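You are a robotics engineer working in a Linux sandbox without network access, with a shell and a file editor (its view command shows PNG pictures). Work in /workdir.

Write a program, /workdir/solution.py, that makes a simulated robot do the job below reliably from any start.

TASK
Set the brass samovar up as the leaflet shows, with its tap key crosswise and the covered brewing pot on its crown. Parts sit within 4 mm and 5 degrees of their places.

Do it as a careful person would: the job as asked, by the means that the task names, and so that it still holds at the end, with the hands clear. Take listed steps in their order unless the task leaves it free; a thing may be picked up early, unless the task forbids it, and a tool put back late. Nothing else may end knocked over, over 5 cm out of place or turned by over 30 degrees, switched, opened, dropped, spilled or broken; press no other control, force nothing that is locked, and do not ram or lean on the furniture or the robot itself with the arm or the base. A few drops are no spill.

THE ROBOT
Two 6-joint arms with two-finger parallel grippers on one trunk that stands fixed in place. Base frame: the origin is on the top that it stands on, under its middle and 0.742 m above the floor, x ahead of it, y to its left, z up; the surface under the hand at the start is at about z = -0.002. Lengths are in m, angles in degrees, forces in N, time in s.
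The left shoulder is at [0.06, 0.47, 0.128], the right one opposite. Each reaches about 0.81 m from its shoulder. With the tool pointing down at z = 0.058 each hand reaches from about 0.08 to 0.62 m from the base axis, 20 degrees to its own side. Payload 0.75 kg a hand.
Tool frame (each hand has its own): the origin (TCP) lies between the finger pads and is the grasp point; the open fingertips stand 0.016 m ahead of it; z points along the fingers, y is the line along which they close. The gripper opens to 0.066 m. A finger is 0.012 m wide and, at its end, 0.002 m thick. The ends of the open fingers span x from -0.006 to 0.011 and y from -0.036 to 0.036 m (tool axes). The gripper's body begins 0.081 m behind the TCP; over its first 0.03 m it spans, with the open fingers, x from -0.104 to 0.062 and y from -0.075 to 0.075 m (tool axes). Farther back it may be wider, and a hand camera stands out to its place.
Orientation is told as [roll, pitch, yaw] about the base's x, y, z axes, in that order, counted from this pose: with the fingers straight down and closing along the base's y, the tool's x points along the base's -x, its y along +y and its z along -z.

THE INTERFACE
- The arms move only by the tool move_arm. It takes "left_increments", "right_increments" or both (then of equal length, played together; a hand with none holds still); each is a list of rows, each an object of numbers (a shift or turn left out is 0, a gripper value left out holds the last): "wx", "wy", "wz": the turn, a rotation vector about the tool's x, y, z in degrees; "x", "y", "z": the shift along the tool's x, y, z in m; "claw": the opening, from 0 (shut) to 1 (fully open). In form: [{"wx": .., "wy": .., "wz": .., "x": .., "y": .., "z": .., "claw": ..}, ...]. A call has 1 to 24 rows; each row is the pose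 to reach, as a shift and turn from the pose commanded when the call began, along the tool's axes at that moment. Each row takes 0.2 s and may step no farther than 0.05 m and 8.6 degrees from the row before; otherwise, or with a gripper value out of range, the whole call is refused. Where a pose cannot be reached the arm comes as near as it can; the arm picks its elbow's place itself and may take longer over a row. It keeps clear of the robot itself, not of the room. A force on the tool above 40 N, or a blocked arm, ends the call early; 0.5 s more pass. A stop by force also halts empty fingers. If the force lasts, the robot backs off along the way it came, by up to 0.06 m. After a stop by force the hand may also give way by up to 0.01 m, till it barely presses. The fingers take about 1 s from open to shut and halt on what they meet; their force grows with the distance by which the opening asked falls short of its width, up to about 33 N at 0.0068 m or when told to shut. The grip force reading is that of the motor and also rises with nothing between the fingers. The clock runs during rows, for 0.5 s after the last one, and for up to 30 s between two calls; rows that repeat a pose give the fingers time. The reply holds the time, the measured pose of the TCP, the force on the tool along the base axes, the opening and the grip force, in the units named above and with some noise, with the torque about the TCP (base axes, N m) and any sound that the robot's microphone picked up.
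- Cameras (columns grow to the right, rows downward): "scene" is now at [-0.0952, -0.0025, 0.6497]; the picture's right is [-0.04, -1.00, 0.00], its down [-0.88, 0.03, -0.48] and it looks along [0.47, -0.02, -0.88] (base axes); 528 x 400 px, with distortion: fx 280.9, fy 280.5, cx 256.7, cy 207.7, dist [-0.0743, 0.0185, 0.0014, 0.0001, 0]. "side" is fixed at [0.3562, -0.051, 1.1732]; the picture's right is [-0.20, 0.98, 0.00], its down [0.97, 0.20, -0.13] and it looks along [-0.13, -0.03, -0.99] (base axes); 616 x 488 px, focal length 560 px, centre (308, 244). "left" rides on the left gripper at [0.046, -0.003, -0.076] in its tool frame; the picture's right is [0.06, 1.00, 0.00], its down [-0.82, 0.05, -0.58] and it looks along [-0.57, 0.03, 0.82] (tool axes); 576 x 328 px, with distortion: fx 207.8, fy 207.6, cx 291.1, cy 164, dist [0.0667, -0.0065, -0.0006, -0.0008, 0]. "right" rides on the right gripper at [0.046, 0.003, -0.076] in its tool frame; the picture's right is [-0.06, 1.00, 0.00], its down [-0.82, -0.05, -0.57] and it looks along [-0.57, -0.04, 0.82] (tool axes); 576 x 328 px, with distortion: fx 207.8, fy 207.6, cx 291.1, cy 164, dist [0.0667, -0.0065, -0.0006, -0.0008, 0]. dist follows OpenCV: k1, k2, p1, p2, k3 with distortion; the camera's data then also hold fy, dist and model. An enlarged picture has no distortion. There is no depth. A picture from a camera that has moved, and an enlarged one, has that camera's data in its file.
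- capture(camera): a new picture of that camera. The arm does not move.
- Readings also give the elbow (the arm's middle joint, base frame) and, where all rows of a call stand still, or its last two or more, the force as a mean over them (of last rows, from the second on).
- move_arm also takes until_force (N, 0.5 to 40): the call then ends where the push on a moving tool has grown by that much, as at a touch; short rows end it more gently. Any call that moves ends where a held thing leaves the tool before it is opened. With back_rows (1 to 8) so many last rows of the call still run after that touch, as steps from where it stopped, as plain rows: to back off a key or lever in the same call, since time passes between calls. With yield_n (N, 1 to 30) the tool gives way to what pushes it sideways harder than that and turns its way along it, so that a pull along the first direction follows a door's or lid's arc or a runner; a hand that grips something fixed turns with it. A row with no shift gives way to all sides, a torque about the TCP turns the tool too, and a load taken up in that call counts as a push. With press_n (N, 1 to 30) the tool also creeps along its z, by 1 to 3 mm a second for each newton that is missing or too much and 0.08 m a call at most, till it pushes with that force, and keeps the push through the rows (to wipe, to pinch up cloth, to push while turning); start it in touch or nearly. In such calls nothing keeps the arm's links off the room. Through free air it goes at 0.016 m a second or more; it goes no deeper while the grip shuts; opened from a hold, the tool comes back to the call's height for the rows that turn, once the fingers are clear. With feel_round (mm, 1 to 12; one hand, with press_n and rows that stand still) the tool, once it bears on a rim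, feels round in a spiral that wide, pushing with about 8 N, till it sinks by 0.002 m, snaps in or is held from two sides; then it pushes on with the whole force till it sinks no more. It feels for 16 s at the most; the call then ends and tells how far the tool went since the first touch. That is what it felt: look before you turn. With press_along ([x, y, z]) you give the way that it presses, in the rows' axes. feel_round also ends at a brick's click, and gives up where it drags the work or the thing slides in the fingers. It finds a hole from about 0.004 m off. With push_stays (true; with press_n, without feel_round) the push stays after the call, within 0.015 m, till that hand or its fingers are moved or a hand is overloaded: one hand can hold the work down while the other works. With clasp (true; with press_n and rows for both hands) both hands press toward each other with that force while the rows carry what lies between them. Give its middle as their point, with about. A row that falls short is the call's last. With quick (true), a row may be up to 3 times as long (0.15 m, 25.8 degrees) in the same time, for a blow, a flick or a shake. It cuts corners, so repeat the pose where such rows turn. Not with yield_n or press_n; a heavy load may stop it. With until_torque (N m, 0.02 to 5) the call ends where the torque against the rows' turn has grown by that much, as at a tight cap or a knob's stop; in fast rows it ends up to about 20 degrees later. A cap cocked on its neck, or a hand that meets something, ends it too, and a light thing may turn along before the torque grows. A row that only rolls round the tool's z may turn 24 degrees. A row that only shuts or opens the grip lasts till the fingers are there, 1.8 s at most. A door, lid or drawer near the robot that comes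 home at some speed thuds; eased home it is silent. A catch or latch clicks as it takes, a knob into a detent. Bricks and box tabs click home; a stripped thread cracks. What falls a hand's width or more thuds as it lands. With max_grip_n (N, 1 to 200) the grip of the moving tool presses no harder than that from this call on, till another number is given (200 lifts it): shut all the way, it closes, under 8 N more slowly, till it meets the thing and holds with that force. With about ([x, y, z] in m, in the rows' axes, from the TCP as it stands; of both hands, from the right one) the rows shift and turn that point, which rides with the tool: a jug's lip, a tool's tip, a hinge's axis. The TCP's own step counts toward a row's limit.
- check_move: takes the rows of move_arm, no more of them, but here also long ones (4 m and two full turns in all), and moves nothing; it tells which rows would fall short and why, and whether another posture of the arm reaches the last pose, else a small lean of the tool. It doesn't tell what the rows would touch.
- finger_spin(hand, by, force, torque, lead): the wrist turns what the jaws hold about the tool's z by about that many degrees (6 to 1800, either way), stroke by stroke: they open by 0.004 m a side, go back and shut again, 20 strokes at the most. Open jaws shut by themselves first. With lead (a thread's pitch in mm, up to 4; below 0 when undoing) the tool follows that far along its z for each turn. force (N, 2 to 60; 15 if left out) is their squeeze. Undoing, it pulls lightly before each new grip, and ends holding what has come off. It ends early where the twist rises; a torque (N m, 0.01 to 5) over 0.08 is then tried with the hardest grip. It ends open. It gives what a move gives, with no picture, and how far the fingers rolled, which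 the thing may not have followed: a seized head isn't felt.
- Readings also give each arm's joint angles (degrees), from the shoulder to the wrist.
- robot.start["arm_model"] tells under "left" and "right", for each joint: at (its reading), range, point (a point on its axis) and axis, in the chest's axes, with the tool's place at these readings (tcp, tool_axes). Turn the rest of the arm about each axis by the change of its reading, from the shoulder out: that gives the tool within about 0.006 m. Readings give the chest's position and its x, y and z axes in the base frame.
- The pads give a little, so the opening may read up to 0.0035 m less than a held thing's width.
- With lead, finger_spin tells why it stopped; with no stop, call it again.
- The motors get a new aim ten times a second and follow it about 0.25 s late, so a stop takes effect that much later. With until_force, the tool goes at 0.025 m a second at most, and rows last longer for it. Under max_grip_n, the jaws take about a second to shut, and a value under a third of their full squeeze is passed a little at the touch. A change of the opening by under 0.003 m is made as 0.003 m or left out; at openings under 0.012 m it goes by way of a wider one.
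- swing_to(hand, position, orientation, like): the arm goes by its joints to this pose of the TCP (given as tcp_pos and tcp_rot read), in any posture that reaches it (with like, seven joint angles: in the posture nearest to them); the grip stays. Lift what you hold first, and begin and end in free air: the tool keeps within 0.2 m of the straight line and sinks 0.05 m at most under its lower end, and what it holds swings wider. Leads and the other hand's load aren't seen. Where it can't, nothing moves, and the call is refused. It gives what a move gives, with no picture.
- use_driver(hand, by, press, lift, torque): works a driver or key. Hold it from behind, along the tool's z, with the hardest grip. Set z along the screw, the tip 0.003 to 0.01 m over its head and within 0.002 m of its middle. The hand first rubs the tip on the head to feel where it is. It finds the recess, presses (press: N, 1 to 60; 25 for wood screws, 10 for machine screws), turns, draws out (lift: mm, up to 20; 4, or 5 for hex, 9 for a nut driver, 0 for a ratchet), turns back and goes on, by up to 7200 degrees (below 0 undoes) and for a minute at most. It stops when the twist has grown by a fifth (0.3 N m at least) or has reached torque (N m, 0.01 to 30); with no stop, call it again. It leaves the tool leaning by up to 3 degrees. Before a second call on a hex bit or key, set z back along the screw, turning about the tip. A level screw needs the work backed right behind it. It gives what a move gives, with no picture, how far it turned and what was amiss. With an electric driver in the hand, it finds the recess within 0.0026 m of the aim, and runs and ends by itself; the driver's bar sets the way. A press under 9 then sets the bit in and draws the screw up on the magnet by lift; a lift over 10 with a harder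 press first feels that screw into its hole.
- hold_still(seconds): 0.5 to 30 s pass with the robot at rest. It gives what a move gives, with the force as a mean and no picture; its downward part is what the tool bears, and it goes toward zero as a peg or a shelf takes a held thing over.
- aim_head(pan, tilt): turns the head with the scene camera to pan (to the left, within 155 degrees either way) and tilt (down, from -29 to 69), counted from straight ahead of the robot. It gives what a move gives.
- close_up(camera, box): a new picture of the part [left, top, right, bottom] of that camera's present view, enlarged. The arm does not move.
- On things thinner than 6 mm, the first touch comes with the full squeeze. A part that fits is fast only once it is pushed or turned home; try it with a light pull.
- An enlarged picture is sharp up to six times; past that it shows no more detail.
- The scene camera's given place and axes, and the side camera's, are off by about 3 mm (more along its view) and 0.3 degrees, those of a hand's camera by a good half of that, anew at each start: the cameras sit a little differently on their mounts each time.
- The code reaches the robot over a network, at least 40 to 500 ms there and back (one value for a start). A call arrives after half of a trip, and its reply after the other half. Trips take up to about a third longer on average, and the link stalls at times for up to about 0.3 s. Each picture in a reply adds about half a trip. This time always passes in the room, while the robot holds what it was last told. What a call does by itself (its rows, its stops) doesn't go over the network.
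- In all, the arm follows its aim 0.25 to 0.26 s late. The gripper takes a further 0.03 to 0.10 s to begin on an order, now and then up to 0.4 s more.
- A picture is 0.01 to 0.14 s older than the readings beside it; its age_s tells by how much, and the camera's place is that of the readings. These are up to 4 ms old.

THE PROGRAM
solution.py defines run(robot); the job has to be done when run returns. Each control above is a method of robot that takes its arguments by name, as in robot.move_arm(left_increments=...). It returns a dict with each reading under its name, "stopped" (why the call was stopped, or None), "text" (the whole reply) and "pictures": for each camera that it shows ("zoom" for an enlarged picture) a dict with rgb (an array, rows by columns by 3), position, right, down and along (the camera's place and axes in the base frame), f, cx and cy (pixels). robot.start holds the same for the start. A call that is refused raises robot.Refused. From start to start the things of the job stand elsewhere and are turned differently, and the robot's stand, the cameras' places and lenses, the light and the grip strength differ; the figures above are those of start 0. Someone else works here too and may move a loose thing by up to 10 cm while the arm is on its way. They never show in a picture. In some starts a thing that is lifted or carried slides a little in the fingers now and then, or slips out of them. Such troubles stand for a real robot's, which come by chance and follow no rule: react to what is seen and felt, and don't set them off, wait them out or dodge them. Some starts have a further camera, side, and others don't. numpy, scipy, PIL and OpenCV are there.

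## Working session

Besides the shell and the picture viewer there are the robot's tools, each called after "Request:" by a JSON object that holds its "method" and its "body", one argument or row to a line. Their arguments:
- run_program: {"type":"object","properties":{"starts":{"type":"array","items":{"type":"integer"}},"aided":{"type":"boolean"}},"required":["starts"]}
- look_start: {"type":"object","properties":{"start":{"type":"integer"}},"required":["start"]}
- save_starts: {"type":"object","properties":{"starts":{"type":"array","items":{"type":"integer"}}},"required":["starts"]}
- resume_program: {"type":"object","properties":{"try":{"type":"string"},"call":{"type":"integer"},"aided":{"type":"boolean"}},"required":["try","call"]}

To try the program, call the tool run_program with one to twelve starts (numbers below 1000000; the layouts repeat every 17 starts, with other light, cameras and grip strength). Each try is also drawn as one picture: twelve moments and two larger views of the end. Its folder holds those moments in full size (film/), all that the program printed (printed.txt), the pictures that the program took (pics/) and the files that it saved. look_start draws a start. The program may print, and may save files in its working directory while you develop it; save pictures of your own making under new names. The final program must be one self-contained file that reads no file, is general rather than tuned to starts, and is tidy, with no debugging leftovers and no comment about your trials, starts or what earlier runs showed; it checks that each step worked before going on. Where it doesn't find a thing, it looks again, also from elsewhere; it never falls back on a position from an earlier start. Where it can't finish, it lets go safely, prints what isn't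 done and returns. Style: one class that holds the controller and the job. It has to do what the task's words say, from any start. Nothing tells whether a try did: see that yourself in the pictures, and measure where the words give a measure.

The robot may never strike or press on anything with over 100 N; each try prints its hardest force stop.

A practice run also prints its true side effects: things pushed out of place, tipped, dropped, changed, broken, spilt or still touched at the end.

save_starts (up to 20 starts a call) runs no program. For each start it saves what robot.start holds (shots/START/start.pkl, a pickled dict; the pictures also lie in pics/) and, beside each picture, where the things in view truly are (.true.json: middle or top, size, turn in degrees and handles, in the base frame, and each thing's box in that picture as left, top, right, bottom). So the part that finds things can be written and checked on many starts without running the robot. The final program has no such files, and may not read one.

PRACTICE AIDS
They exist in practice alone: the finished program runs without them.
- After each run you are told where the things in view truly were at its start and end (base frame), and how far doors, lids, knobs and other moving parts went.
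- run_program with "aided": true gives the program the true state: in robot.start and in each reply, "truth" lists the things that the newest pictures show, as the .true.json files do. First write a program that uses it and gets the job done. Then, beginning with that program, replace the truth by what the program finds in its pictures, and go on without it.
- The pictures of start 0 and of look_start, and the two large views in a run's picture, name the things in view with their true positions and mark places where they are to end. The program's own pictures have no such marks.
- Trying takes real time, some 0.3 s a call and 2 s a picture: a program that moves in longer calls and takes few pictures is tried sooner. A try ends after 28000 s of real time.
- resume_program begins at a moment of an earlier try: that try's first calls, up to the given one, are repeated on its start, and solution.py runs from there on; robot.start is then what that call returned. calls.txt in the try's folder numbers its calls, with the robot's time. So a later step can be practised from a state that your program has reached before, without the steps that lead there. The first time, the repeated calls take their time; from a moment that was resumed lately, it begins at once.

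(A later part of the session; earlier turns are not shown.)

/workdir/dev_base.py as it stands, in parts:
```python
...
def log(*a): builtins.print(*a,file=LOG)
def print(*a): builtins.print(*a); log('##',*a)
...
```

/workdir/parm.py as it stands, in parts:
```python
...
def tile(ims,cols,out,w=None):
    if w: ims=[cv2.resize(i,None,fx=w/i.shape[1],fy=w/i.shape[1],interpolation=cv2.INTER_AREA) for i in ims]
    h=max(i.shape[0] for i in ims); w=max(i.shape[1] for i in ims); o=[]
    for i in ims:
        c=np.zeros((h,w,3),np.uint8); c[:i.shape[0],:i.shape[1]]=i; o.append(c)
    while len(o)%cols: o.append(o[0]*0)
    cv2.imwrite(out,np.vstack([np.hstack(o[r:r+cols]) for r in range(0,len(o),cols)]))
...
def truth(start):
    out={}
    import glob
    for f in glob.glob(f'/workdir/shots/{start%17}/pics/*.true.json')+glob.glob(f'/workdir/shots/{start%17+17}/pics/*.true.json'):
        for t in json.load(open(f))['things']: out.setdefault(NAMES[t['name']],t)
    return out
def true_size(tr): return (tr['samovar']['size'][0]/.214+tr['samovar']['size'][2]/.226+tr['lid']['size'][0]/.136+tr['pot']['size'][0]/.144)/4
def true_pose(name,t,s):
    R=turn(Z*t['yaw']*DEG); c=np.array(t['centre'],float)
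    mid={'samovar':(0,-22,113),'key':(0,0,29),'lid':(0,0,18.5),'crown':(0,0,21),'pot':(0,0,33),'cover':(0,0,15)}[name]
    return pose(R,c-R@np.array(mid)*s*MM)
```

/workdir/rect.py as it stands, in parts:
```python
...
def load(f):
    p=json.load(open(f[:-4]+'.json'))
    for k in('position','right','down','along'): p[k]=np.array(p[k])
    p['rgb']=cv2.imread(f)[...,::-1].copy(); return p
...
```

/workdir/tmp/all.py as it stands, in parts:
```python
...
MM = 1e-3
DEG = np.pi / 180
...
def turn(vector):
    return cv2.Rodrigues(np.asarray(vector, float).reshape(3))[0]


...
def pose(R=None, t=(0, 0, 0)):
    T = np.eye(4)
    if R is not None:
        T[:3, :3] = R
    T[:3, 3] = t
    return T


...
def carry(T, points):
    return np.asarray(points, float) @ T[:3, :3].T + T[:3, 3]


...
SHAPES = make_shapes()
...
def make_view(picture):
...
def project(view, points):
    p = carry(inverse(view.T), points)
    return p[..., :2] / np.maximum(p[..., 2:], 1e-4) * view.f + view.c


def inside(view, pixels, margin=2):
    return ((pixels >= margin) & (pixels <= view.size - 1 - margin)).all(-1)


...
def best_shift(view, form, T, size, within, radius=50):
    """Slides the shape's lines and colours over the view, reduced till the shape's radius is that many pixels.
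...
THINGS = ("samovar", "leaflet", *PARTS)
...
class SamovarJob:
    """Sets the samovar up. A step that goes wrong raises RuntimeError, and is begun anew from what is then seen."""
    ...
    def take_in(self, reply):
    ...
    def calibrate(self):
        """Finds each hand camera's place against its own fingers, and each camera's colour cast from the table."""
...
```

```bash
cd /workdir && cat src/h_work.py dev_base.py aided_base.py aided1.py
```

```text
    # ------------------------------------------------------------ planning

    def efforts(self, name, T, rise):
        """What it takes to be at the part's grasps, behind them and so high above them, when it stands at T.

        The costs go by the part's further turn about its axis, the hand, and the grasp's heading and tilt.
        """
        options, count = grasps(name, round(self.size(), 2)), len(HEADINGS)
        openings, kinds = np.unique(options.openings[:, 0], return_inverse=True)
        poses, costs = T @ options.poses, []
        for hand, arm in self.arms.items():
            postures = [joints_for(arm, P) for P in (poses, backed(poses, 0.03), backed(poses, STAND_OFF), raised(poses, rise))]
            usable = np.isfinite(options.costs).any(0) & (np.ptp(postures, axis=0).max(-1) < 50 * DEG)
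            cost = np.tile(np.where(usable, sum(strain(arm, q) for q in postures) / 2, np.inf), (len(openings), 1, 1))
            room = self.room(hand, without=(name,))
            for (k, i, j), q in product(np.argwhere(np.isfinite(cost)), postures):
                if np.isfinite(cost[k, i, j]):
                    cost[k, i, j] += crowding(self.clearance(hand, q[i, j], openings[k], room)) / 2
            costs.append([cost[kinds, (np.arange(count) + step) % count] + options.costs for step in range(count)])
        return np.swapaxes(costs, 0, 1)

    def plan(self, name):
        """Chooses the hand and the grasp, and where the part goes next: to its seat or to a spot, and with what turn.

        If no one grasp serves both here and at the seat, the part is first put where it can be grasped anew.
        """
        part, holder = PARTS[name], self.holders[name]
        seat = self.efforts(name, self.seat(name), part.entry * MM + HOVER)
        right = np.arange(len(HEADINGS)) % (len(HEADINGS) // part.turns) == 0
        if holder in HANDS:
            here = np.full(seat.shape[1:], np.inf)
            here[(HANDS.index(holder), *self.grasps[holder])] = 0
        else:
            here = self.efforts(name, self.where(name), self.rise(name))[0]

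        def best_way(spot, there):
            onward = (there + seat[right].min(0)).min((1, 2, 3)) + 3
            costs = here + there + np.where(right & (spot is None), 0, onward)[:, None, None, None]
            step, hand, *grasp = np.unravel_index(costs.argmin(), costs.shape)
            return costs.min(), HANDS[hand], tuple(grasp), spot, HEADINGS[step]

        ways = [best_way(None, seat)]
        if ways[0][0] > 12:
            ways += [best_way(spot, self.efforts(name, spot, HOVER)) for spot in self.free_spots(name)]
        cost, *way = min(ways, key=lambda way: way[0])
        self.note("plan", name, cost, way)
        if cost == np.inf:
            raise RuntimeError(f"no hand can take the {name} to its place")
        return way

    def rise(self, name):
        """How high the part has to be lifted to be free."""
        return HOVER + PARTS[name].entry * MM * (self.misfit(name, self.seat(name))[0] < 0.04)

    def free_spots(self, name):
        return []

    # ------------------------------------------------------------ handling

    def holds(self, hand, name):
        widths = np.array(PARTS[name].widths) * self.size()
        return ((self.opening(hand) > 0.75 * widths - 2.5) & (self.opening(hand) < 1.15 * widths + 4)).any()

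    def watch(self, hand, name, errors, enough=2):
        """Sees that the hand still has the part, and how it lies in the fingers and over the samovar."""
        self.widen(name, errors)
        near = np.linalg.norm(self.where(name)[:3, 3] - self.seat(name)[:3, 3]) < 0.12
        below = [thing for thing in dict.fromkeys((PARTS[name].on, "samovar")) if near]
        if not self.holds(hand, name):
            raise RuntimeError(f"the {name} has left the fingers")
        if not self.look([name, *below], hand, enough)[0]:
            self.widen(name, spread(6, 12))
            if not self.look([name], hand)[0]:
                raise RuntimeError(f"the {name} does not show in the {hand} hand")

    def pick(self, hand, name, grasp):
        options = grasps(name, round(self.size(), 2))

        def aim(back):
            T = self.where(name) @ options.poses[grasp]
            tips = carry(T, np.array(list(product((-1.3, 8), (-3, 3), (15.7,)))) * MM * [1, options.openings[grasp] / 6, 1])[:, 2].min()
            support = corners_of(SHAPES[name], self.where(name), self.size())[:, 2].min()
            return backed(raised(T, max(support + 0.0015 - tips, 0)), back)

        self.travel(hand, aim(STAND_OFF), watched=[name])
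        self.check(name, first=hand)
        self.ways_out[hand] = aim(STAND_OFF)
        self.grip(hand, options.openings[grasp])
        self.glide(hand, aim(0.03))
        self.check(name, first=hand)
        self.trim(hand, aim(0.03), 0.0015)
        self.glide(hand, aim(0), pace=0.006)
        self.trim(hand, aim(0), 0.0015)
        if np.linalg.norm(gap(aim(0), self.where(hand))[:3]) > 0.006:
            raise RuntimeError(f"the {hand} hand does not get to the {name}")
        self.grip(hand, 0)
        self.note("gripped", name, hand, aim(0))
        if not self.holds(hand, name):
            raise RuntimeError(f"the {hand} hand has missed the {name}")
        self.suppose(name, self.where(name), spread(2, 3), holder=hand)
        self.grasps[hand], self.ways_out[hand] = grasp, raised(self.where(hand), self.rise(name))
        self.glide(hand, self.ways_out[hand], pace=0.008)
        del self.ways_out[hand]
        self.watch(hand, name, spread(1, 2))

    def lower(self, hand, depth):
        """Lowers the hand till something bears it: lightly at that depth, more firmly before. Gives the way lost."""
        start, asked, lost = self.where(hand)[2, 3], 0.0, 0.0
        while lost < (0.002 if asked - lost > depth - 0.002 else PRESS) and asked < depth + 2 * PRESS:
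            step = float(np.clip(depth + 0.003 - asked, 0.003, 0.013))
            self.glide(hand, raised(self.where(hand), -step), pace=0.003)
            asked += step
            lost = asked - (start - self.where(hand)[2, 3])
            self.note("lower", asked, asked - lost, depth)
        return lost

    def put(self, hand, name, spot, turn_by):
        """Puts the part down with that turn, on the spot or else on its seat, and lets go of it."""
        entry = PARTS[name].entry * self.size() * MM if spot is None else 0.01

        def goal():
            return (self.seat(name) if spot is None else spot) @ pose(about(2, turn_by))

        def aim(height):
            return raised(goal(), height) @ inverse(self.where(name)) @ self.where(hand)

        watched = ["samovar"] if spot is None else []
        self.travel(hand, aim(entry + HOVER), watched)
        for thing in watched:
            self.check(thing, first=hand)
        self.watch(hand, name, spread(1.5, 3), enough=3)
        self.ways_out[hand] = aim(entry + HOVER)
        self.glide(hand, aim(entry + 0.016))
        self.watch(hand, name, spread(0.5, 1))
        self.glide(hand, aim(entry + 0.005), pace=0.004)
        self.watch(hand, name, spread(0.3, 0.5))
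        self.trim(hand, aim(entry + 0.004), 0.0009)
        self.note("entry", name, gap(self.where(name), goal()))
        lost = self.lower(hand, (self.where(name) - goal())[2, 3])
        self.jostled(*watched, *[PARTS[name].on] * (spot is None))
        self.note("down", name, gap(self.where(name), goal()))
        self.watch(hand, name, spread(1.5, 3))
        error = gap(goal(), self.where(name))
        self.note("seen", name, -error)
        if spot is None and (abs(error[2]) > 0.003 or np.hypot(*error[3:5]) > 5 * DEG):
            raise RuntimeError(f"the {name} does not go down to its seat")
        if lost > 0.005:
            self.glide(hand, raised(self.where(hand), lost - 0.003), past_friction=False)
        opening = grasps(name, round(self.size(), 2)).openings[self.grasps[hand]]
        self.suppose(name, self.where(name), spread(1.5, 2), holder="samovar" if spot is None else None)
        self.ways_out[hand] = backed(self.where(hand), STAND_OFF)
        self.grip(hand, opening)
        self.glide(hand, self.ways_out[hand], pace=0.008)
        del self.ways_out[hand]
        self.jostled(*watched)
        self.look([name, *watched], hand, enough=2)
        self.note("released", name, gap(self.where(name), goal()))

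    def jostled(self, *names):
        for name in set(names):
            self.widen(name, spread(0.6, 0.5, upright=name == "samovar"))

    def get_clear(self):
        """After a setback: notes what the hands have lost, and takes them out of the work the way they came."""
        for hand in HANDS:
            name = self.held(hand)
            if name and not self.holds(hand, name):
                self.suppose(name, self.where(name), spread(5, 10))
            if hand in self.ways_out:
                if not self.held(hand):
                    self.grip(hand, min(self.opening(hand) + 24, OPEN))
                self.glide(hand, self.ways_out.pop(hand))

    def in_place(self, name):
        length, turn_by = self.misfit(name, self.seat(name))
        return length < PARTS[name].slack * MM and turn_by < 3.3 * DEG

    def mount(self, name):
        """Takes the part to its place from wherever it is. Gives whether it is seen to sit there."""
        for _ in range(10):
            try:
                self.get_clear()
                if self.holders.get(name) not in HANDS:
                    for hand in HANDS:
                        self.park(hand)
                    self.locate(name)
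                    self.check("samovar")
                    if self.in_place(name):
                        return True
                hand, grasp, spot, turn_by = self.plan(name)
                if self.holders[name] not in HANDS:
                    self.pick(hand, name, grasp)
                self.put(hand, name, spot, turn_by)
            except RuntimeError as setback:
                print(f"Setback: {setback}.")
        return False


cv2.setNumThreads(1)
import pickle, time, traceback, builtins
NAMES={'brass charcoal samovar':'samovar','brass tap key':'key','samovar ring lid':'lid','samovar crown':'crown','small brewing pot':'pot','brewing pot cover':'cover','samovar leaflet':'leaflet','samovar lid board':'lidboard','teapot board':'potboard'}
np.set_printoptions(precision=1,suppress=True,linewidth=200)
LOG=open('log.txt','w',buffering=1)
def log(*a): builtins.print(*a,file=LOG)
def print(*a): builtins.print(*a); log('##',*a)
U=np.r_[[MM]*3,[DEG]*3]
MID={'samovar':(0,-22,113),'key':(0,0,29),'lid':(0,0,18.5),'crown':(0,0,21),'pot':(0,0,33),'cover':(0,0,15),'leaflet':(0,96.5,131)}
class Dev(SamovarJob):
    def __init__(s,robot):
        s.truth={}; s.moves=[]; s.cmd={}; s.calls=0; s.views=[]
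        super().__init__(robot)
        s.cmd={h:tool_pose(s.arms[h],s.q[h]) for h in HANDS}
    def take_in(s,reply):
        s.calls+=1
        for t in reply.get('truth') or []:
            n=NAMES.get(t['name'],t['name']); s.truth[n]=dict(t,call=s.calls)
        return super().take_in(reply)
    def stamp(s): return f"[{s.calls-1} t={s.reading['clock']:.0f}]"
    def move(s,hand,rows,**k):
        r=rows[-1]; q0=s.q[hand]
        s.cmd[hand]=s.cmd[hand]@pose(turn(np.array([r.get(a,0) for a in('wx','wy','wz')])*DEG),[r.get(a,0) for a in 'xyz'])
        try: super().move(hand,rows,**k)
        finally:
            s.moves.append(dict(hand=hand,n=len(rows),q0=q0,q=s.q[hand],cmd=joints_for(s.arms[hand],s.cmd[hand]),slack=s.arms[hand].slack.copy(),held=s.held(hand),clock=s.reading['clock'],force=s.reading[hand+'_contact_force'],stopped=s.reading['stopped'],call=s.calls-1))
            extra=[l for l in s.reading['text'].split('\n') if 'sound' in l.lower() or 'hear' in l.lower() or 'micro' in l.lower()]
            if extra: log('  SOUND',s.stamp(),extra)
    def terr(s,name):
        t=s.truth.get(name)
        if not t or t['call']<s.calls-1 or name not in s.anchors or name not in MID: return ''
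        T=s.where(name); c=carry(T,np.array(MID[name])*s.size(name)*MM)
        return f"err={(c-t['centre'])/MM} yaw={wrap(heading(T[:3,0])/DEG-t['yaw'],180):.0f} tilt={angle(T[:3,2],Z)/DEG:.0f}/{t['tilt']}"
    def picture(s,camera,points):
        v=super().picture(camera,points); v.drawn=[]; v.fits=[]
        s.views.append(dict(call=s.calls-1,camera=camera,drawn=v.drawn,fits=v.fits,f=v.f,c=v.c,size=v.size,cast=v.cast,q=dict(s.q),jpg=cv2.imencode('.jpg',v.rgb[...,::-1],[1,93])[1])); return v
    def note(s,kind,*a):
        if kind=='fit':
            view,name,found=a[:3]
            if len(a)>3: log(f"     see {name:8s}{view.camera:6s} {s.stamp()} m={found.match:.2f} n={found.lines} chi={found.odd:.0f} d={found.surprise/np.r_[U,.01]} {s.terr(name)}")
            else:
                if found.match<.55 or found.odd>40: log(f"    MISS {name:8s}{view.camera:6s} {s.stamp()} m={found.match:.2f} n={found.lines} chi={found.odd:.0f} d={found.surprise/np.r_[U,.01]} {s.terr(name)}")
                if hasattr(view,'drawn') and found.lines: view.drawn.append((name,found.match,shown_lines(view,SHAPES[name],found.T,found.size)[1].astype(np.float16)))
                if hasattr(view,'drawn'): view.fits.append(dict(name=name,prior=s.where(name),size=s.size(name),T=view.T,found=found.T,match=found.match,screens=[(next((k for k,f in SHAPES.items() if f is form),None) or form.opening,T,z) for form,T,z in view.screens]))
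        elif kind=='plan':
            name,cost,(hand,g,spot,tb)=a; log(f"PLAN {name} {s.stamp()} cost={cost:.1f} {hand} heading={HEADINGS[g[0]]/DEG:.0f} tilt={TILTS[g[1]]/DEG:.0f} spot={None if spot is None else spot[:3,3]/MM} turn={tb/DEG:.0f}")
        elif kind=='gripped':
            name,hand,T=a; log(f"  gripped {name} {s.stamp()} width={s.reading[hand+'_grip_width']/MM:.1f} force={s.reading[hand+'_finger_force']} off={gap(s.where(hand),T)/U}")
        elif kind=='lower': log(f"     lower {s.stamp()} asked,went,depth={np.array(a)/MM}")
        elif kind in('entry','down','seen','released'): log(f"  {kind} {a[0]} {s.stamp()} {a[1]/U} size={s.size():.3f}")
        else: log(kind,s.stamp(),*a)
    def dump(s):
        pics=s.views
        pickle.dump(dict(moves=s.moves,pics=pics),open('log.pkl','wb'))
    def report(s):
        for n in PARTS:
            if n in s.anchors: l,a=s.misfit(n,s.place(n)); log(f'final {n} {l/MM:.1f}mm {a/DEG:.1f}deg',gap(inverse(s.where("samovar"))@s.where(n),pose(None,np.array(PARTS[n].seat)*s.size()*MM))/U)
_hs=hand_shape
def hand_shape(o):
    f=_hs(o); f.opening=int(o); return f
class Aided(Dev):
    def locate(s,name):
        for c in ('side','scene','left','right'):
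            if c in s.lenses and (name not in s.truth or s.truth[name]['call']<s.calls-3 or c=='scene'): s.take_in(s.robot.capture(camera=c))
        if name=='leaflet' and name not in s.truth: return
        t=s.truth[name]; R=turn(Z*t['yaw']*DEG)
        if name=='samovar' and name not in s.anchors: s.state[SIZE]=t['size'][2]/.226-1
        if name in PARTS and name in s.anchors and np.linalg.norm(carry(s.where(name),np.array(MID[name])*s.size()*MM)-t['centre'])<.008 and s.look([name],enough=2)[0]: return
        T=pose(R,np.array(t['centre'])-R@np.array(MID[name])*s.size(name)*MM)
        if name=='leaflet': T[2,3]=t['foot_top_z'][0]
        if t['tilt']>2 and name in PARTS:
            s.suppose(name,T,spread(1,1)); mid=np.array(MID[name])*s.size()*MM
            cam=max(('scene','side') if 'side' in s.lenses else ('scene',),key=lambda c:s.share_in_view(s.posed(s.lenses[c],c),name))
            v=s.picture(cam,corners_of(SHAPES[name],T,s.size()*1.6)); opts=[]
            for a,b in product(np.arange(12)*np.pi/6,(0,np.pi/2) if name=='key' else (0,)):
                R2=turn(np.array([np.cos(a),np.sin(a),0])*t['tilt']*DEG)@(R if name!='key' else turn(Z*(a+b)))
                T2=best_shift(v,SHAPES[name],pose(R2,np.array(t['centre'])-R2@mid),s.size(),.012)[1]
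                opts.append(fit(v,SHAPES[name],T2,s.size(),np.diag(np.r_[spread(3,8),.002]**2)))
            T=max(opts,key=lambda f:f.match).T
        s.suppose(name,T,spread(3,4) if name in PARTS else np.r_[[4*MM]*3,0,0,2*DEG])
        log('LOCATE',name,t['centre'],t['yaw'],t['tilt'],s.look([name],enough=2))
class Aided(Dev):
    def locate(s,name):
        for c in ('side','scene','left','right'):
            if c in s.lenses and (name not in s.truth or s.truth[name]['call']<s.calls-3 or c=='scene'): s.take_in(s.robot.capture(camera=c))
        if name=='leaflet' and name not in s.truth: return
        t=s.truth[name]; R=turn(Z*t['yaw']*DEG)
        if name=='samovar' and name not in s.anchors: s.state[SIZE]=t['size'][2]/.226-1
        if name in PARTS and name in s.anchors and np.linalg.norm(carry(s.where(name),np.array(MID[name])*s.size()*MM)-t['centre'])<.008 and s.look([name],enough=2)[0]: return
        T=pose(R,np.array(t['centre'])-R@np.array(MID[name])*s.size(name)*MM)
        if name=='leaflet': T[2,3]=t['foot_top_z'][0]
        if t['tilt']>2 and name in PARTS:
            s.suppose(name,T,spread(1,1)); mid=np.array(MID[name])*s.size()*MM
            cam=max(('scene','side') if 'side' in s.lenses else ('scene',),key=lambda c:s.share_in_view(s.posed(s.lenses[c],c),name))
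            v=s.picture(cam,corners_of(SHAPES[name],T,s.size()*1.6)); opts=[]
            for a,b in product(np.arange(12)*np.pi/6,(0,np.pi/2) if name=='key' else (0,)):
                R2=turn(np.array([np.cos(a),np.sin(a),0])*t['tilt']*DEG)@(R if name!='key' else turn(Z*(a+b)))
                T2=best_shift(v,SHAPES[name],pose(R2,np.array(t['centre'])-R2@mid),s.size(),.012)[1]
                opts.append(fit(v,SHAPES[name],T2,s.size(),np.diag(np.r_[spread(3,8),.002]**2)))
            T=max(opts,key=lambda f:f.match).T
        s.suppose(name,T,spread(3,4) if name in PARTS else np.r_[[4*MM]*3,0,0,2*DEG])
        log('LOCATE',name,t['centre'],t['yaw'],t['tilt'],s.look([name],enough=2))
def run(robot):
    j=Aided(robot)
    try:
        j.calibrate()
        for h in HANDS: j.park(h)
        for n in THINGS: j.locate(n)
        for n in PARTS:
            if not j.mount(n): print('not done',n); break
        for h in HANDS: j.park(h)
    except Exception: log(traceback.format_exc()); print('crash')
    j.report(); j.dump()
```

```bash
cd /workdir && cat lib.py show.py t13.py t16.py exp7.py mont.py; ls runs
```

```text
import glob as _g
open('/workdir/tmp/all.py','w').write(''.join(open(_f).read() for _f in sorted(_g.glob('/workdir/src/[a-h]_*.py')))); exec(compile(open('/workdir/tmp/all.py').read(),'/workdir/tmp/all.py','exec'))
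_s=open('/workdir/parm.py').read(); exec(_s[_s.index('import json'):])
import pickle,glob,sys,time
np.set_printoptions(precision=2,suppress=True,linewidth=200)
import pickle,sys,cv2,numpy as np
from lib import tile
run,lo,hi=sys.argv[1],int(sys.argv[2]),int(sys.argv[3]); cols=int(sys.argv[4]) if len(sys.argv)>4 else 3; raw=len(sys.argv)>5
d=pickle.load(open(f'runs/{run}/log.pkl','rb')); ims=[]
for p in d['pics']:
    if lo<=p['call']<=hi:
        im=cv2.imdecode(p['jpg'],1)
        for i,(n,m,px) in enumerate(p['drawn']):
            col=[(0,255,0),(255,0,255),(0,200,255),(255,255,0)][i%4]
            if not raw:
                for u in px.astype(float): cv2.circle(im,tuple(int(x*16) for x in u),12,col,-1,cv2.LINE_AA,4)
            cv2.putText(im,f'{n} {m:.2f}',(3,32+16*i),0,.5,col,1)
        cv2.putText(im,f"{p['call']} {p['camera']}",(3,14),0,.5,(0,0,255),1); ims.append(im)
tile(ims,cols,'tmp/show.png',w=min(640,1500//cols))
from lib import *
import time
class Fake:
    def __init__(s,st): s.start=pickle.load(open(f'shots/{st}/start.pkl','rb'))
def job(st,tr=None):
    j=SamovarJob(Fake(st)); tr=tr or truth(st); s=true_size(tr); j.state[SIZE]=s-1
    for n in ('samovar',*PARTS): j.suppose(n,true_pose(n,tr[n],s),spread(1,1))
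    t=tr.get('leaflet') or dict(yaw=-90,centre=[.56,-.35,0],foot_top_z=[0]); R=turn(Z*t['yaw']*DEG); j.suppose('leaflet',pose(R,np.r_[(np.array(t['centre'])-R@Y*.0965)[:2],t['foot_top_z'][0]]),spread(1,1))
    for h,side in zip(HANDS,(1,-1)): j.q[h]=joints_for(j.arms[h],pose(tilted(-side*75*DEG,25*DEG),(0.24,side*0.43,0.35)))
    return j
if __name__=='__main__':
  for st in map(int,sys.argv[1:]):
    j=job(st); out=[]
    def note(kind,name,cost,way): out.append(f"{name}:{cost:.1f} {way[0][0]} h{HEADINGS[way[1][0]]/DEG:.0f} t{TILTS[way[1][1]]/DEG:.0f} turn{way[3]/DEG:.0f}"+('' if way[2] is None else ' SPOT'))
    j.note=note; t0=time.time()
    for n in PARTS:
        try: j.plan(n)
        except RuntimeError as e: pass
        j.suppose(n,j.seat(n),spread(1,1))
    print(st,' | '.join(out),f'{time.time()-t0:.0f}s',flush=True)
from t13 import *
def why(j,name):
    o=grasps(name,round(j.size(),2)); T=j.where(name)
    seat=j.efforts(name,j.seat(name),PARTS[name].entry*MM+HOVER); here=j.efforts(name,T,HOVER)[0]
    for hi,h in enumerate(HANDS):
        print(' ',h,'here',[(int(HEADINGS[a]/DEG),int(round(TILTS[b]/DEG)),round(here[hi,a,b],1)) for a,b in np.argwhere(np.isfinite(here[hi]))][:14].__repr__().replace('np.float64',''))
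        m=seat[:,hi].min((0,1)); print(' ',h,'seat by tilt',{int(round(TILTS[b]/DEG)):float(round(m[b],1)) for b in np.flatnonzero(np.isfinite(m))})
j=job(3); print(truth(3)['cover'],truth(3)['samovar']['centre'],truth(3)['pot']['centre'])
for n in list(PARTS)[:4]: j.suppose(n,j.seat(n),spread(1,1))
why(j,'cover')
for st,c,yaw in ((6,truth(6)['key']['centre'],truth(6)['key']['yaw']),(5,[0.241,0.049,0.004],-147)):
    j=job(st); print(st,c,truth(st)['samovar']['centre'],truth(st)['lid']['centre'])
    for sg in (1,-1):
        R=turn(Z*yaw*DEG)@turn(X*sg*101*DEG); j.suppose('key',pose(R,c-R@Z*.029*j.size()),spread(1,1)); why(j,'key')
def run(robot):
    import os; log({k:v for k,v in os.environ.items() if 'THREAD' in k})
    j=Aided(robot); out=[]
    j.calibrate()
    for h in HANDS: j.park(h)
    for n in THINGS: j.locate(n)
    rng=np.random.default_rng(int(abs(robot.start['left_tcp_pos'][0])*1e4))
    for h in HANDS:
        arm=j.arms[h]; k=0
        for _ in range(4000):
            R=tilted(rng.uniform(0,2*np.pi),rng.uniform(-70,70)*DEG)@turn(Z*rng.uniform(-.5,.5))
            cam=R@j.mounts[h][:3,:3]; tgt=j.where('samovar')[:3,3]+[0,0,.13]
            p=tgt-unit(cam[:,2]+rng.uniform(-.7,.7)*cam[:,0]+rng.uniform(-.5,.1)*cam[:,1])*rng.uniform(.28,.42)-R@j.mounts[h][:3,3]
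            T=pose(R,p); q=joints_for(arm,T)
            if not strain(arm,q)<3 or p[2]<.2 or j.clearance(h,q,66,j.room(h))<.05: continue
            try: j.state[SLOTS[h+' arm']]=0; j.travel(h,T)
            except RuntimeError as e: continue
            r=j.take_in(robot.capture(camera=h))
            out.append(dict(hand=h,q=j.q[h],slack=arm.slack.copy(),pic=r['pictures'][h],mount=j.mounts[h],screens=[(next((k for k,f in SHAPES.items() if f is form),None) or form.opening,T,z) for form,T,z in j.screens()]))
            k+=1
            if k>=16: break
        j.park(h)
    pickle.dump(dict(out=out,start=dict(robot.start),truth=j.truth,where={n:j.where(n) for n in j.anchors},size=j.size(),state=j.state,arms=j.arms,casts=j.casts),open('log.pkl','wb'))
import sys,cv2,numpy as np
def mont(files,out,cols=3,scale=1.0,label=True):
    ims=[cv2.imread(f) for f in files]
    h=max(i.shape[0] for i in ims); w=max(i.shape[1] for i in ims)
    o=[]
    for f,i in zip(files,ims):
        c=np.zeros((h,w,3),np.uint8); c[:i.shape[0],:i.shape[1]]=i
        c=cv2.resize(c,None,fx=scale,fy=scale,interpolation=cv2.INTER_CUBIC if scale>1 else cv2.INTER_AREA)
        if label: cv2.putText(c,f.split('/')[-1][:-4],(3,14),0,0.5,(0,0,255),1)
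        o.append(c)
    while len(o)%cols: o.append(o[0]*0)
    cv2.imwrite(out,np.vstack([np.hstack(o[r:r+cols]) for r in range(0,len(o),cols)]))
if __name__=='__main__':
    mont(sys.argv[4:],sys.argv[1],int(sys.argv[2]),float(sys.argv[3]))
002_start3
004_start11
004_start17
004_start21
004_start74
005_start16
005_start2
005_start8
005_start9
006_start13
006_start16
006_start2
007_start21
008_start102
008_start103
008_start104
008_start105
008_start106
008_start107
008_start108
008_start109
008_start110
008_start111
008_start112
008_start113
009_start16
009_start2
009_start8
009_start9
010_start16
010_start2
010_start9
011_start0
011_start1
011_start10
011_start11
011_start13
011_start17
011_start4
011_start5
011_start6
011_start8
012_start16
012_start2
012_start8
012_start9
```

```bash
cd /workdir && sed -n '/import json/,$p' parm.py; python -c "
import pickle
d=pickle.load(open('runs/008_start102/log.pkl','rb'))
print(d.keys()); print([(p['camera'],p['key'],p['pic']['rgb'].shape) for p in d['pics']]); print(d['start'].keys()); print(d['truth'].keys() if hasattr(d['truth'],'keys') else d['truth'][:2])
print(d['pics'][0]['reading'].keys())
"; cat exp6.py; ls shots/3 shots/3/pics; free -m
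```

```text
import json
def loadview(f):
    p=json.load(open(f[:-4]+'.json')); p['rgb']=cv2.imread(f)[...,::-1].copy(); v=make_view(p); v.file=f; return v
def draw(view,items,k=1):
    im=cv2.resize(view.rgb[...,::-1],None,fx=k,fy=k,interpolation=cv2.INTER_CUBIC)
    for form,T,size,*scr in items:
        _,px,n=shown_lines(view,form,T,size,*scr)
        if not len(px): continue
        off,cl=find_edges(view,px,n,2.5)
        for u,o,c in zip(px,off,cl):
            cv2.circle(im,tuple(int(x) for x in ((u+.5)*k-.5)*16),int(16*1.0),(0,255,0) if c>.3 and abs(o)<1.5 else (255,0,255),-1,cv2.LINE_AA,4)
    return im
def tile(ims,cols,out,w=None):
    if w: ims=[cv2.resize(i,None,fx=w/i.shape[1],fy=w/i.shape[1],interpolation=cv2.INTER_AREA) for i in ims]
    h=max(i.shape[0] for i in ims); w=max(i.shape[1] for i in ims); o=[]
    for i in ims:
        c=np.zeros((h,w,3),np.uint8); c[:i.shape[0],:i.shape[1]]=i; o.append(c)
    while len(o)%cols: o.append(o[0]*0)
    cv2.imwrite(out,np.vstack([np.hstack(o[r:r+cols]) for r in range(0,len(o),cols)]))
NAMES={'brass charcoal samovar':'samovar','brass tap key':'key','samovar ring lid':'lid','samovar crown':'crown','small brewing pot':'pot','brewing pot cover':'cover','samovar leaflet':'leaflet','samovar lid board':'lidboard','teapot board':'potboard'}
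def truth(start):
    out={}
    import glob
    for f in glob.glob(f'/workdir/shots/{start%17}/pics/*.true.json')+glob.glob(f'/workdir/shots/{start%17+17}/pics/*.true.json'):
        for t in json.load(open(f))['things']: out.setdefault(NAMES[t['name']],t)
    return out
def true_size(tr): return (tr['samovar']['size'][0]/.214+tr['samovar']['size'][2]/.226+tr['lid']['size'][0]/.136+tr['pot']['size'][0]/.144)/4
def true_pose(name,t,s):
    R=turn(Z*t['yaw']*DEG); c=np.array(t['centre'],float)
    mid={'samovar':(0,-22,113),'key':(0,0,29),'lid':(0,0,18.5),'crown':(0,0,21),'pot':(0,0,33),'cover':(0,0,15)}[name]
    return pose(R,c-R@np.array(mid)*s*MM)
dict_keys(['start', 'pics', 'moves', 'truth'])
[('scene', 'full', (400, 528, 3)), ('right', 'full', (328, 576, 3)), ('left', 'full', (328, 576, 3)), ('side', 'full', (488, 616, 3)), ('scene', (0.1, -0.34), (399, 528, 3)), ('scene', (0.1, 0), (399, 528, 3)), ('scene', (0.1, 0.34), (399, 528, 3)), ('scene', (0.4, -0.34), (399, 528, 3)), ('scene', (0.4, 0), (399, 528, 3)), ('scene', (0.4, 0.34), (399, 528, 3)), ('side', (0.1, -0.34), (488, 616, 3)), ('side', (0.1, 0), (488, 616, 3)), ('side', (0.1, 0.34), (488, 616, 3)), ('side', (0.4, -0.34), (488, 616, 3)), ('side', (0.4, 0), (488, 616, 3)), ('side', (0.4, 0.34), (488, 616, 3)), ('left', (0.2, 0.25, 0.31), (328, 576, 3)), ('left', (0.3, 0.25, 0.32), (328, 576, 3)), ('left', (0.3, 0.05, 0.38), (328, 576, 3)), ('left', (0.15, 0.2, 0.31), (328, 576, 3)), ('right', (0.2, 0.25, 0.31), (328, 576, 3)), ('right', (0.3, 0.25, 0.32), (328, 576, 3)), ('right', (0.3, 0.05, 0.38), (328, 576, 3)), ('right', (0.15, 0.2, 0.31), (328, 576, 3))]
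dict_keys(['stopped', 'text', 'clock', 'left_tcp_pos', 'left_tcp_rot', 'left_contact_force', 'left_wrist_torque', 'left_grip_width', 'left_finger_force', 'left_joint angles', 'left_elbow', 'right_tcp_pos', 'right_tcp_rot', 'right_contact_force', 'right_wrist_torque', 'right_grip_width', 'right_finger_force', 'right_joint angles', 'right_elbow', 'chest position', 'chest axes', 'truth', 'pictures', 'arm_model'])
dict_keys(['samovar', 'key', 'lid', 'crown', 'pot', 'cover', 'leaflet', 'potboard', 'lidboard'])
dict_keys(['stopped', 'taken', 'truth'])
def run(robot):
    j=Dev(robot); out=[]
    j.note=lambda *a:None
    for h in HANDS: j.park(h)
    rng=np.random.default_rng(int(abs(robot.start['left_tcp_pos'][0])*1e4))
    F0=FRICTION.copy()
    def rows_for(h,dq,n):
        arm=j.arms[h]; c0=joints_for(arm,j.cmd[h])
        o,*ps=tool_pose(arm,np.linspace(c0,c0+dq,n+1))
        j.move(h,[dict(zip(("x","y","z","wx","wy","wz"),(gap(inverse(o)@T,np.eye(4))/[1,1,1,DEG,DEG,DEG]).tolist())) for T in ps])
    for h in HANDS:
        arm=j.arms[h]; side=np.sign(arm.shoulder[1])
        T0=pose(tilted(-side*65*DEG,55*DEG),(.27,0,.33))
        j.travel(h,T0)
        for rep in range(3):
            for var in 'ABCDE':
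                T=nudged(T0,np.r_[rng.uniform(-.02,.02,2),0,rng.uniform(-.05,.05,3)])
                j.glide(h,raised(T,.03)); T=nudged(T,np.r_[rng.normal(0,.001,3),0,0,0]); j.glide(h,T)
                es=[gap(T,j.where(h))]
                for it in range(6):
                    e=es[-1]; q=j.q[h]
                    if np.hypot(*e[:2])<.0005 and abs(e[2])<.0015: break
                    dq=joints_for(arm,T)-q
                    if var in 'DE':
                        J=np.array([(tool_pose(arm,q+1e-4*np.eye(6)[k])[:3,3]-tool_pose(arm,q)[:3,3])/1e-4 for k in range(3)]).T
                        dq=np.r_[np.linalg.solve(J,e[:3]),0,0,0]
                    mv=abs(dq)>.04*DEG
                    ns=np.where(mv,np.sign(dq),arm.slack)
                    k=dict(A=1,B=.7,C=0,D=1,E=.7)[var]
                    step=dq*mv+k*F0*(ns-arm.slack)
                    arm.slack=ns
                    rows_for(h,step,5)
                    es.append(gap(T,j.where(h)))
                out.append((h,var,np.array(es)))
        j.park(h)
    pickle.dump(dict(out=out,moves=j.moves),open('log.pkl','wb'))
shots/3:
pics
start.pkl

shots/3/pics:
000_left.json
000_left.png
000_left.true.json
000_right.json
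000_right.png
000_right.true.json
000_scene.json
000_scene.png
000_scene.true.json
000_side.json
000_side.png
000_side.true.json
               total        used        free      shared  buff/cache   available
Mem:            3984         378        3619          13         210        3606
Swap:              0           0           0
```

```bash
cd /workdir && python mont.py tmp/m.png 4 0.72 $(for i in 0 1 2 3 4 5 6 7 8 9 10 11 12 13 14 15; do ls shots/$i/pics/*scene.png; done)
```

```text
(no output)
```

View /workdir/tmp/m.png

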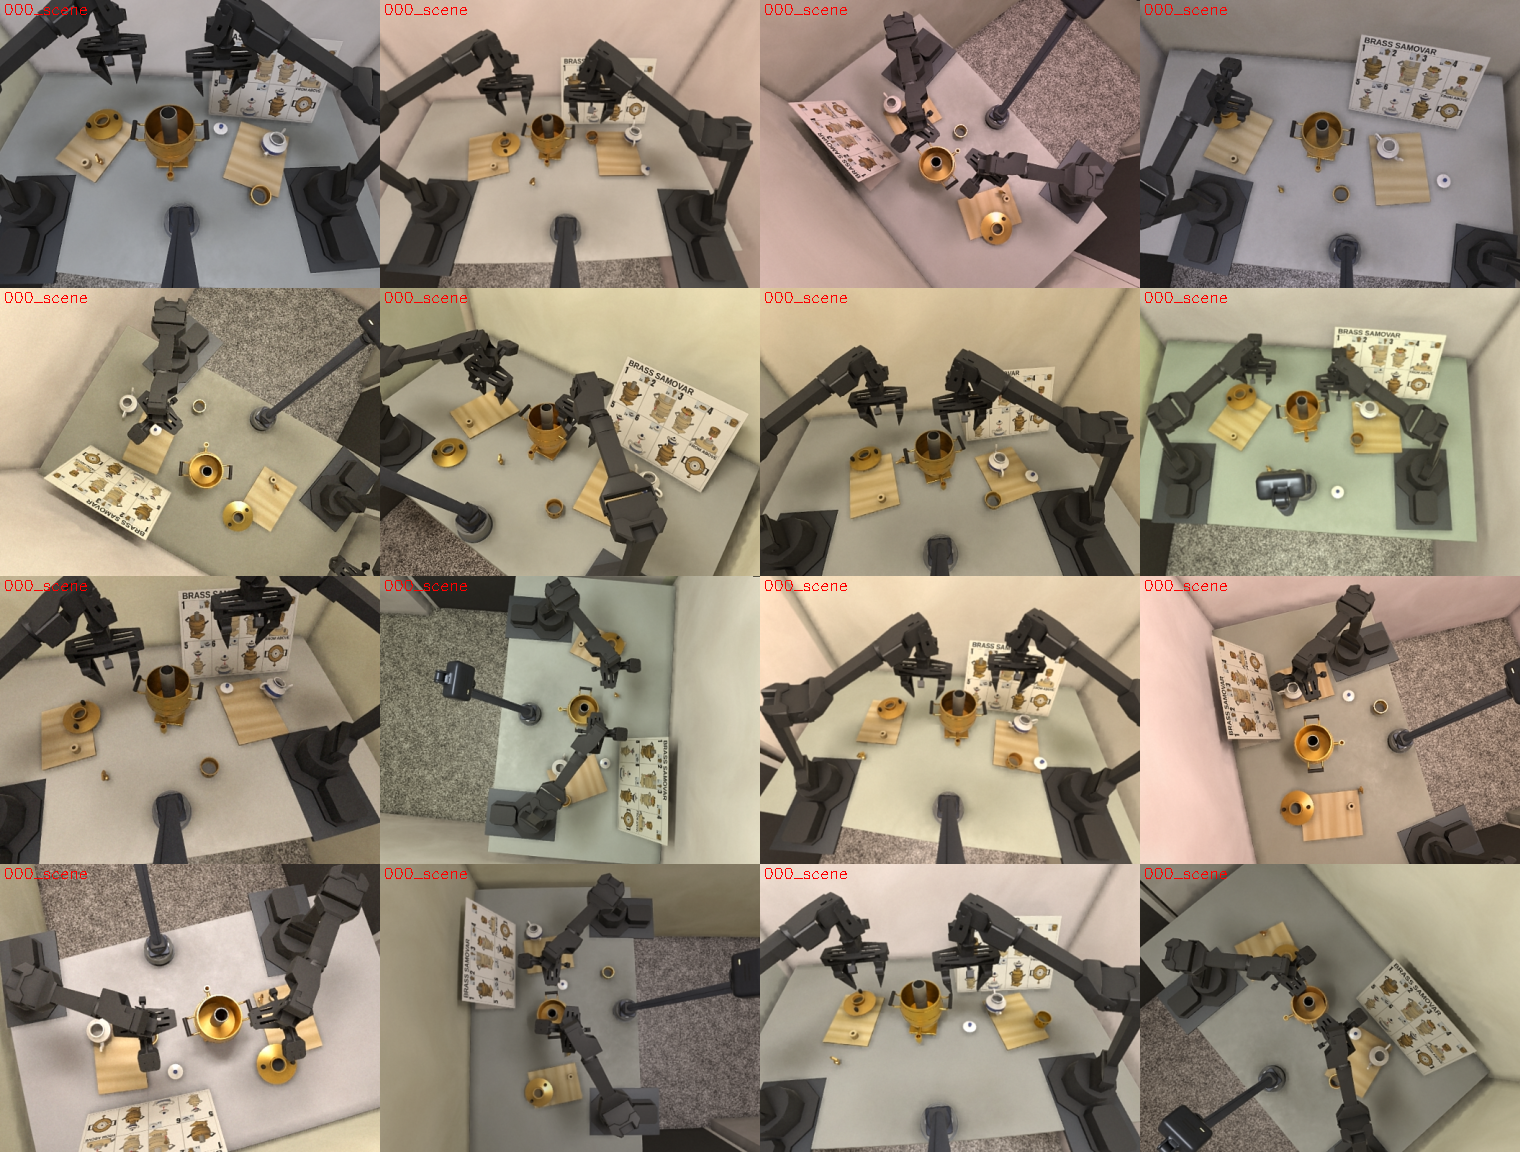

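```bash
cd /workdir && cat > t17.py <<'E'
from lib import *
ims=[]
for st in range(102,114):
    d=pickle.load(open(f'runs/008_start{st}/log.pkl','rb')); t=d['truth'].get('leaflet')
    if not t: continue
    R=turn(Z*t['yaw']*DEG); T=pose(R,np.r_[(np.array(t['centre'])-R@Y*.0965)[:2],t['foot_top_z'][0]])
    best=None
    u,v=np.meshgrid(np.linspace(60,215,310),np.linspace(.52,0,320))
    P=carry(T,np.stack([u,170*v,1+263*v],-1)*MM)
    for p in d['pics']:
        vw=make_view(p['pic']); px=project(vw,P)
        if not inside(vw,px).mean()>.97: continue
        area=abs(np.cross(px[0,-1]-px[0,0],px[-1,0]-px[0,0]))
        im=cv2.remap(vw.rgb,px.astype(np.float32),None,cv2.INTER_CUBIC)
        area*= (im.mean(2)>70).mean()**6
        if best is None or area>best[0]: best=area,im
    if best: im=best[1][...,::-1].copy(); cv2.putText(im,str(st),(3,14),0,.5,(0,0,255)); ims.append(im)
tile(ims,4,'tmp/m.png')
E
OMP_NUM_THREADS=1 python t17.py 2>&1 | grep -v Warn | tail -3
```

```text
  area=abs(np.cross(px[0,-1]-px[0,0],px[-1,0]-px[0,0]))
```

View /workdir/tmp/m.png

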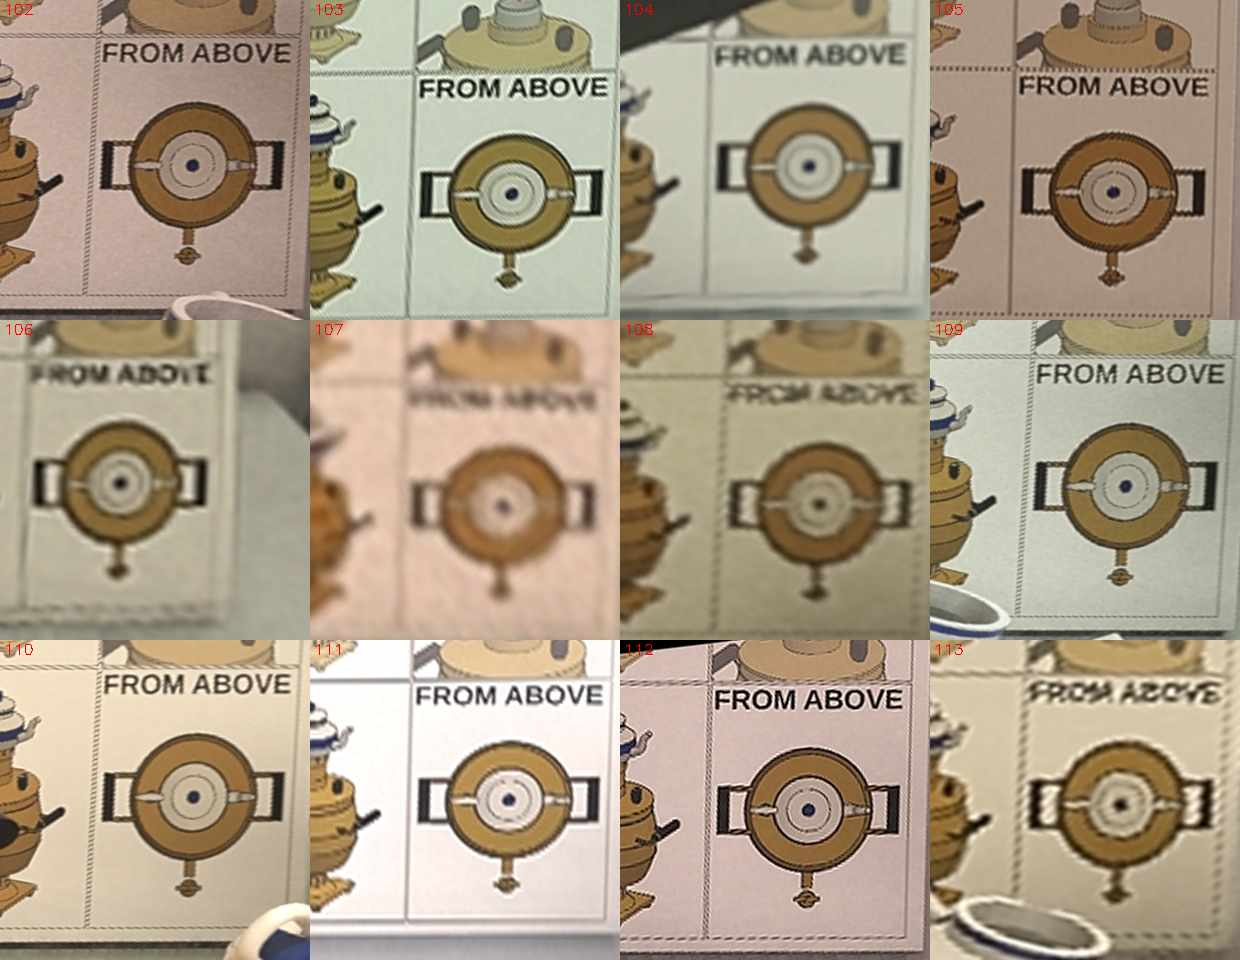

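```bash
cd /workdir
cat > t18.py <<'E'
from lib import *
class Fake:
    def __init__(s,st): s.start=st
def true_T(n,t,s):
    if n=='leaflet':
        R=turn(Z*t['yaw']*DEG); return pose(R,np.r_[(np.array(t['centre'])-R@Y*.0965)[:2],t['foot_top_z'][0]])
    return true_pose(n,t,s)
def load(st):
    d=pickle.load(open(f'runs/008_start{st}/log.pkl','rb')); j=SamovarJob(Fake(d['start'])); j.calibrate()
    tr=dict(truth(st)); tr.update(d['truth']); return d,j,tr
if __name__=='__main__':
    d,j,tr=load(102); s=true_size(tr)
    p=d['pics'][7]; j.take_in(dict(p['reading'],pictures={})); v=make_view(p['pic']); v.cast=j.casts['scene']
    for n in THINGS:
        T=true_T(n,tr[n],s); T[:2,3]=(.4,-.34); best_shift(v,SHAPES[n],T,s,.1,25)
        t0=time.time()
        for _ in range(20): best_shift(v,SHAPES[n],T,s,.1,25)
        print(n,SHAPES[n].radius,(time.time()-t0)/20)
    print({st:{k:round(float(v),2) for k,v in load(st)[1].casts.items()} for st in (102,103,104)})
    tile([p['pic']['rgb'][...,::-1] for p in d['pics']],6,'tmp/m.png',w=260)
E
OMP_NUM_THREADS=1 python t18.py
```

```text
samovar 140.9439819839368 0.0021482110023498535
leaflet 261.9592334696374 0.0012719154357910157
key 29.274566299048498 0.0023511767387390135
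lid 68.86820786918933 0.0020398736000061036
crown 35.80016928372157 0.002151155471801758
pot 75.19199255555526 0.0021668791770935057
cover 26.68004743411987 0.0034155845642089844
{102: {'scene': 0.09, 'right': 0.06, 'left': 0.06, 'side': 0.11}, 103: {'scene': -0.0, 'right': 0.06, 'left': 0.11, 'side': 0.07}, 104: {'scene': 0.05, 'right': 0.04, 'left': -0.04, 'side': 0.03}}
```

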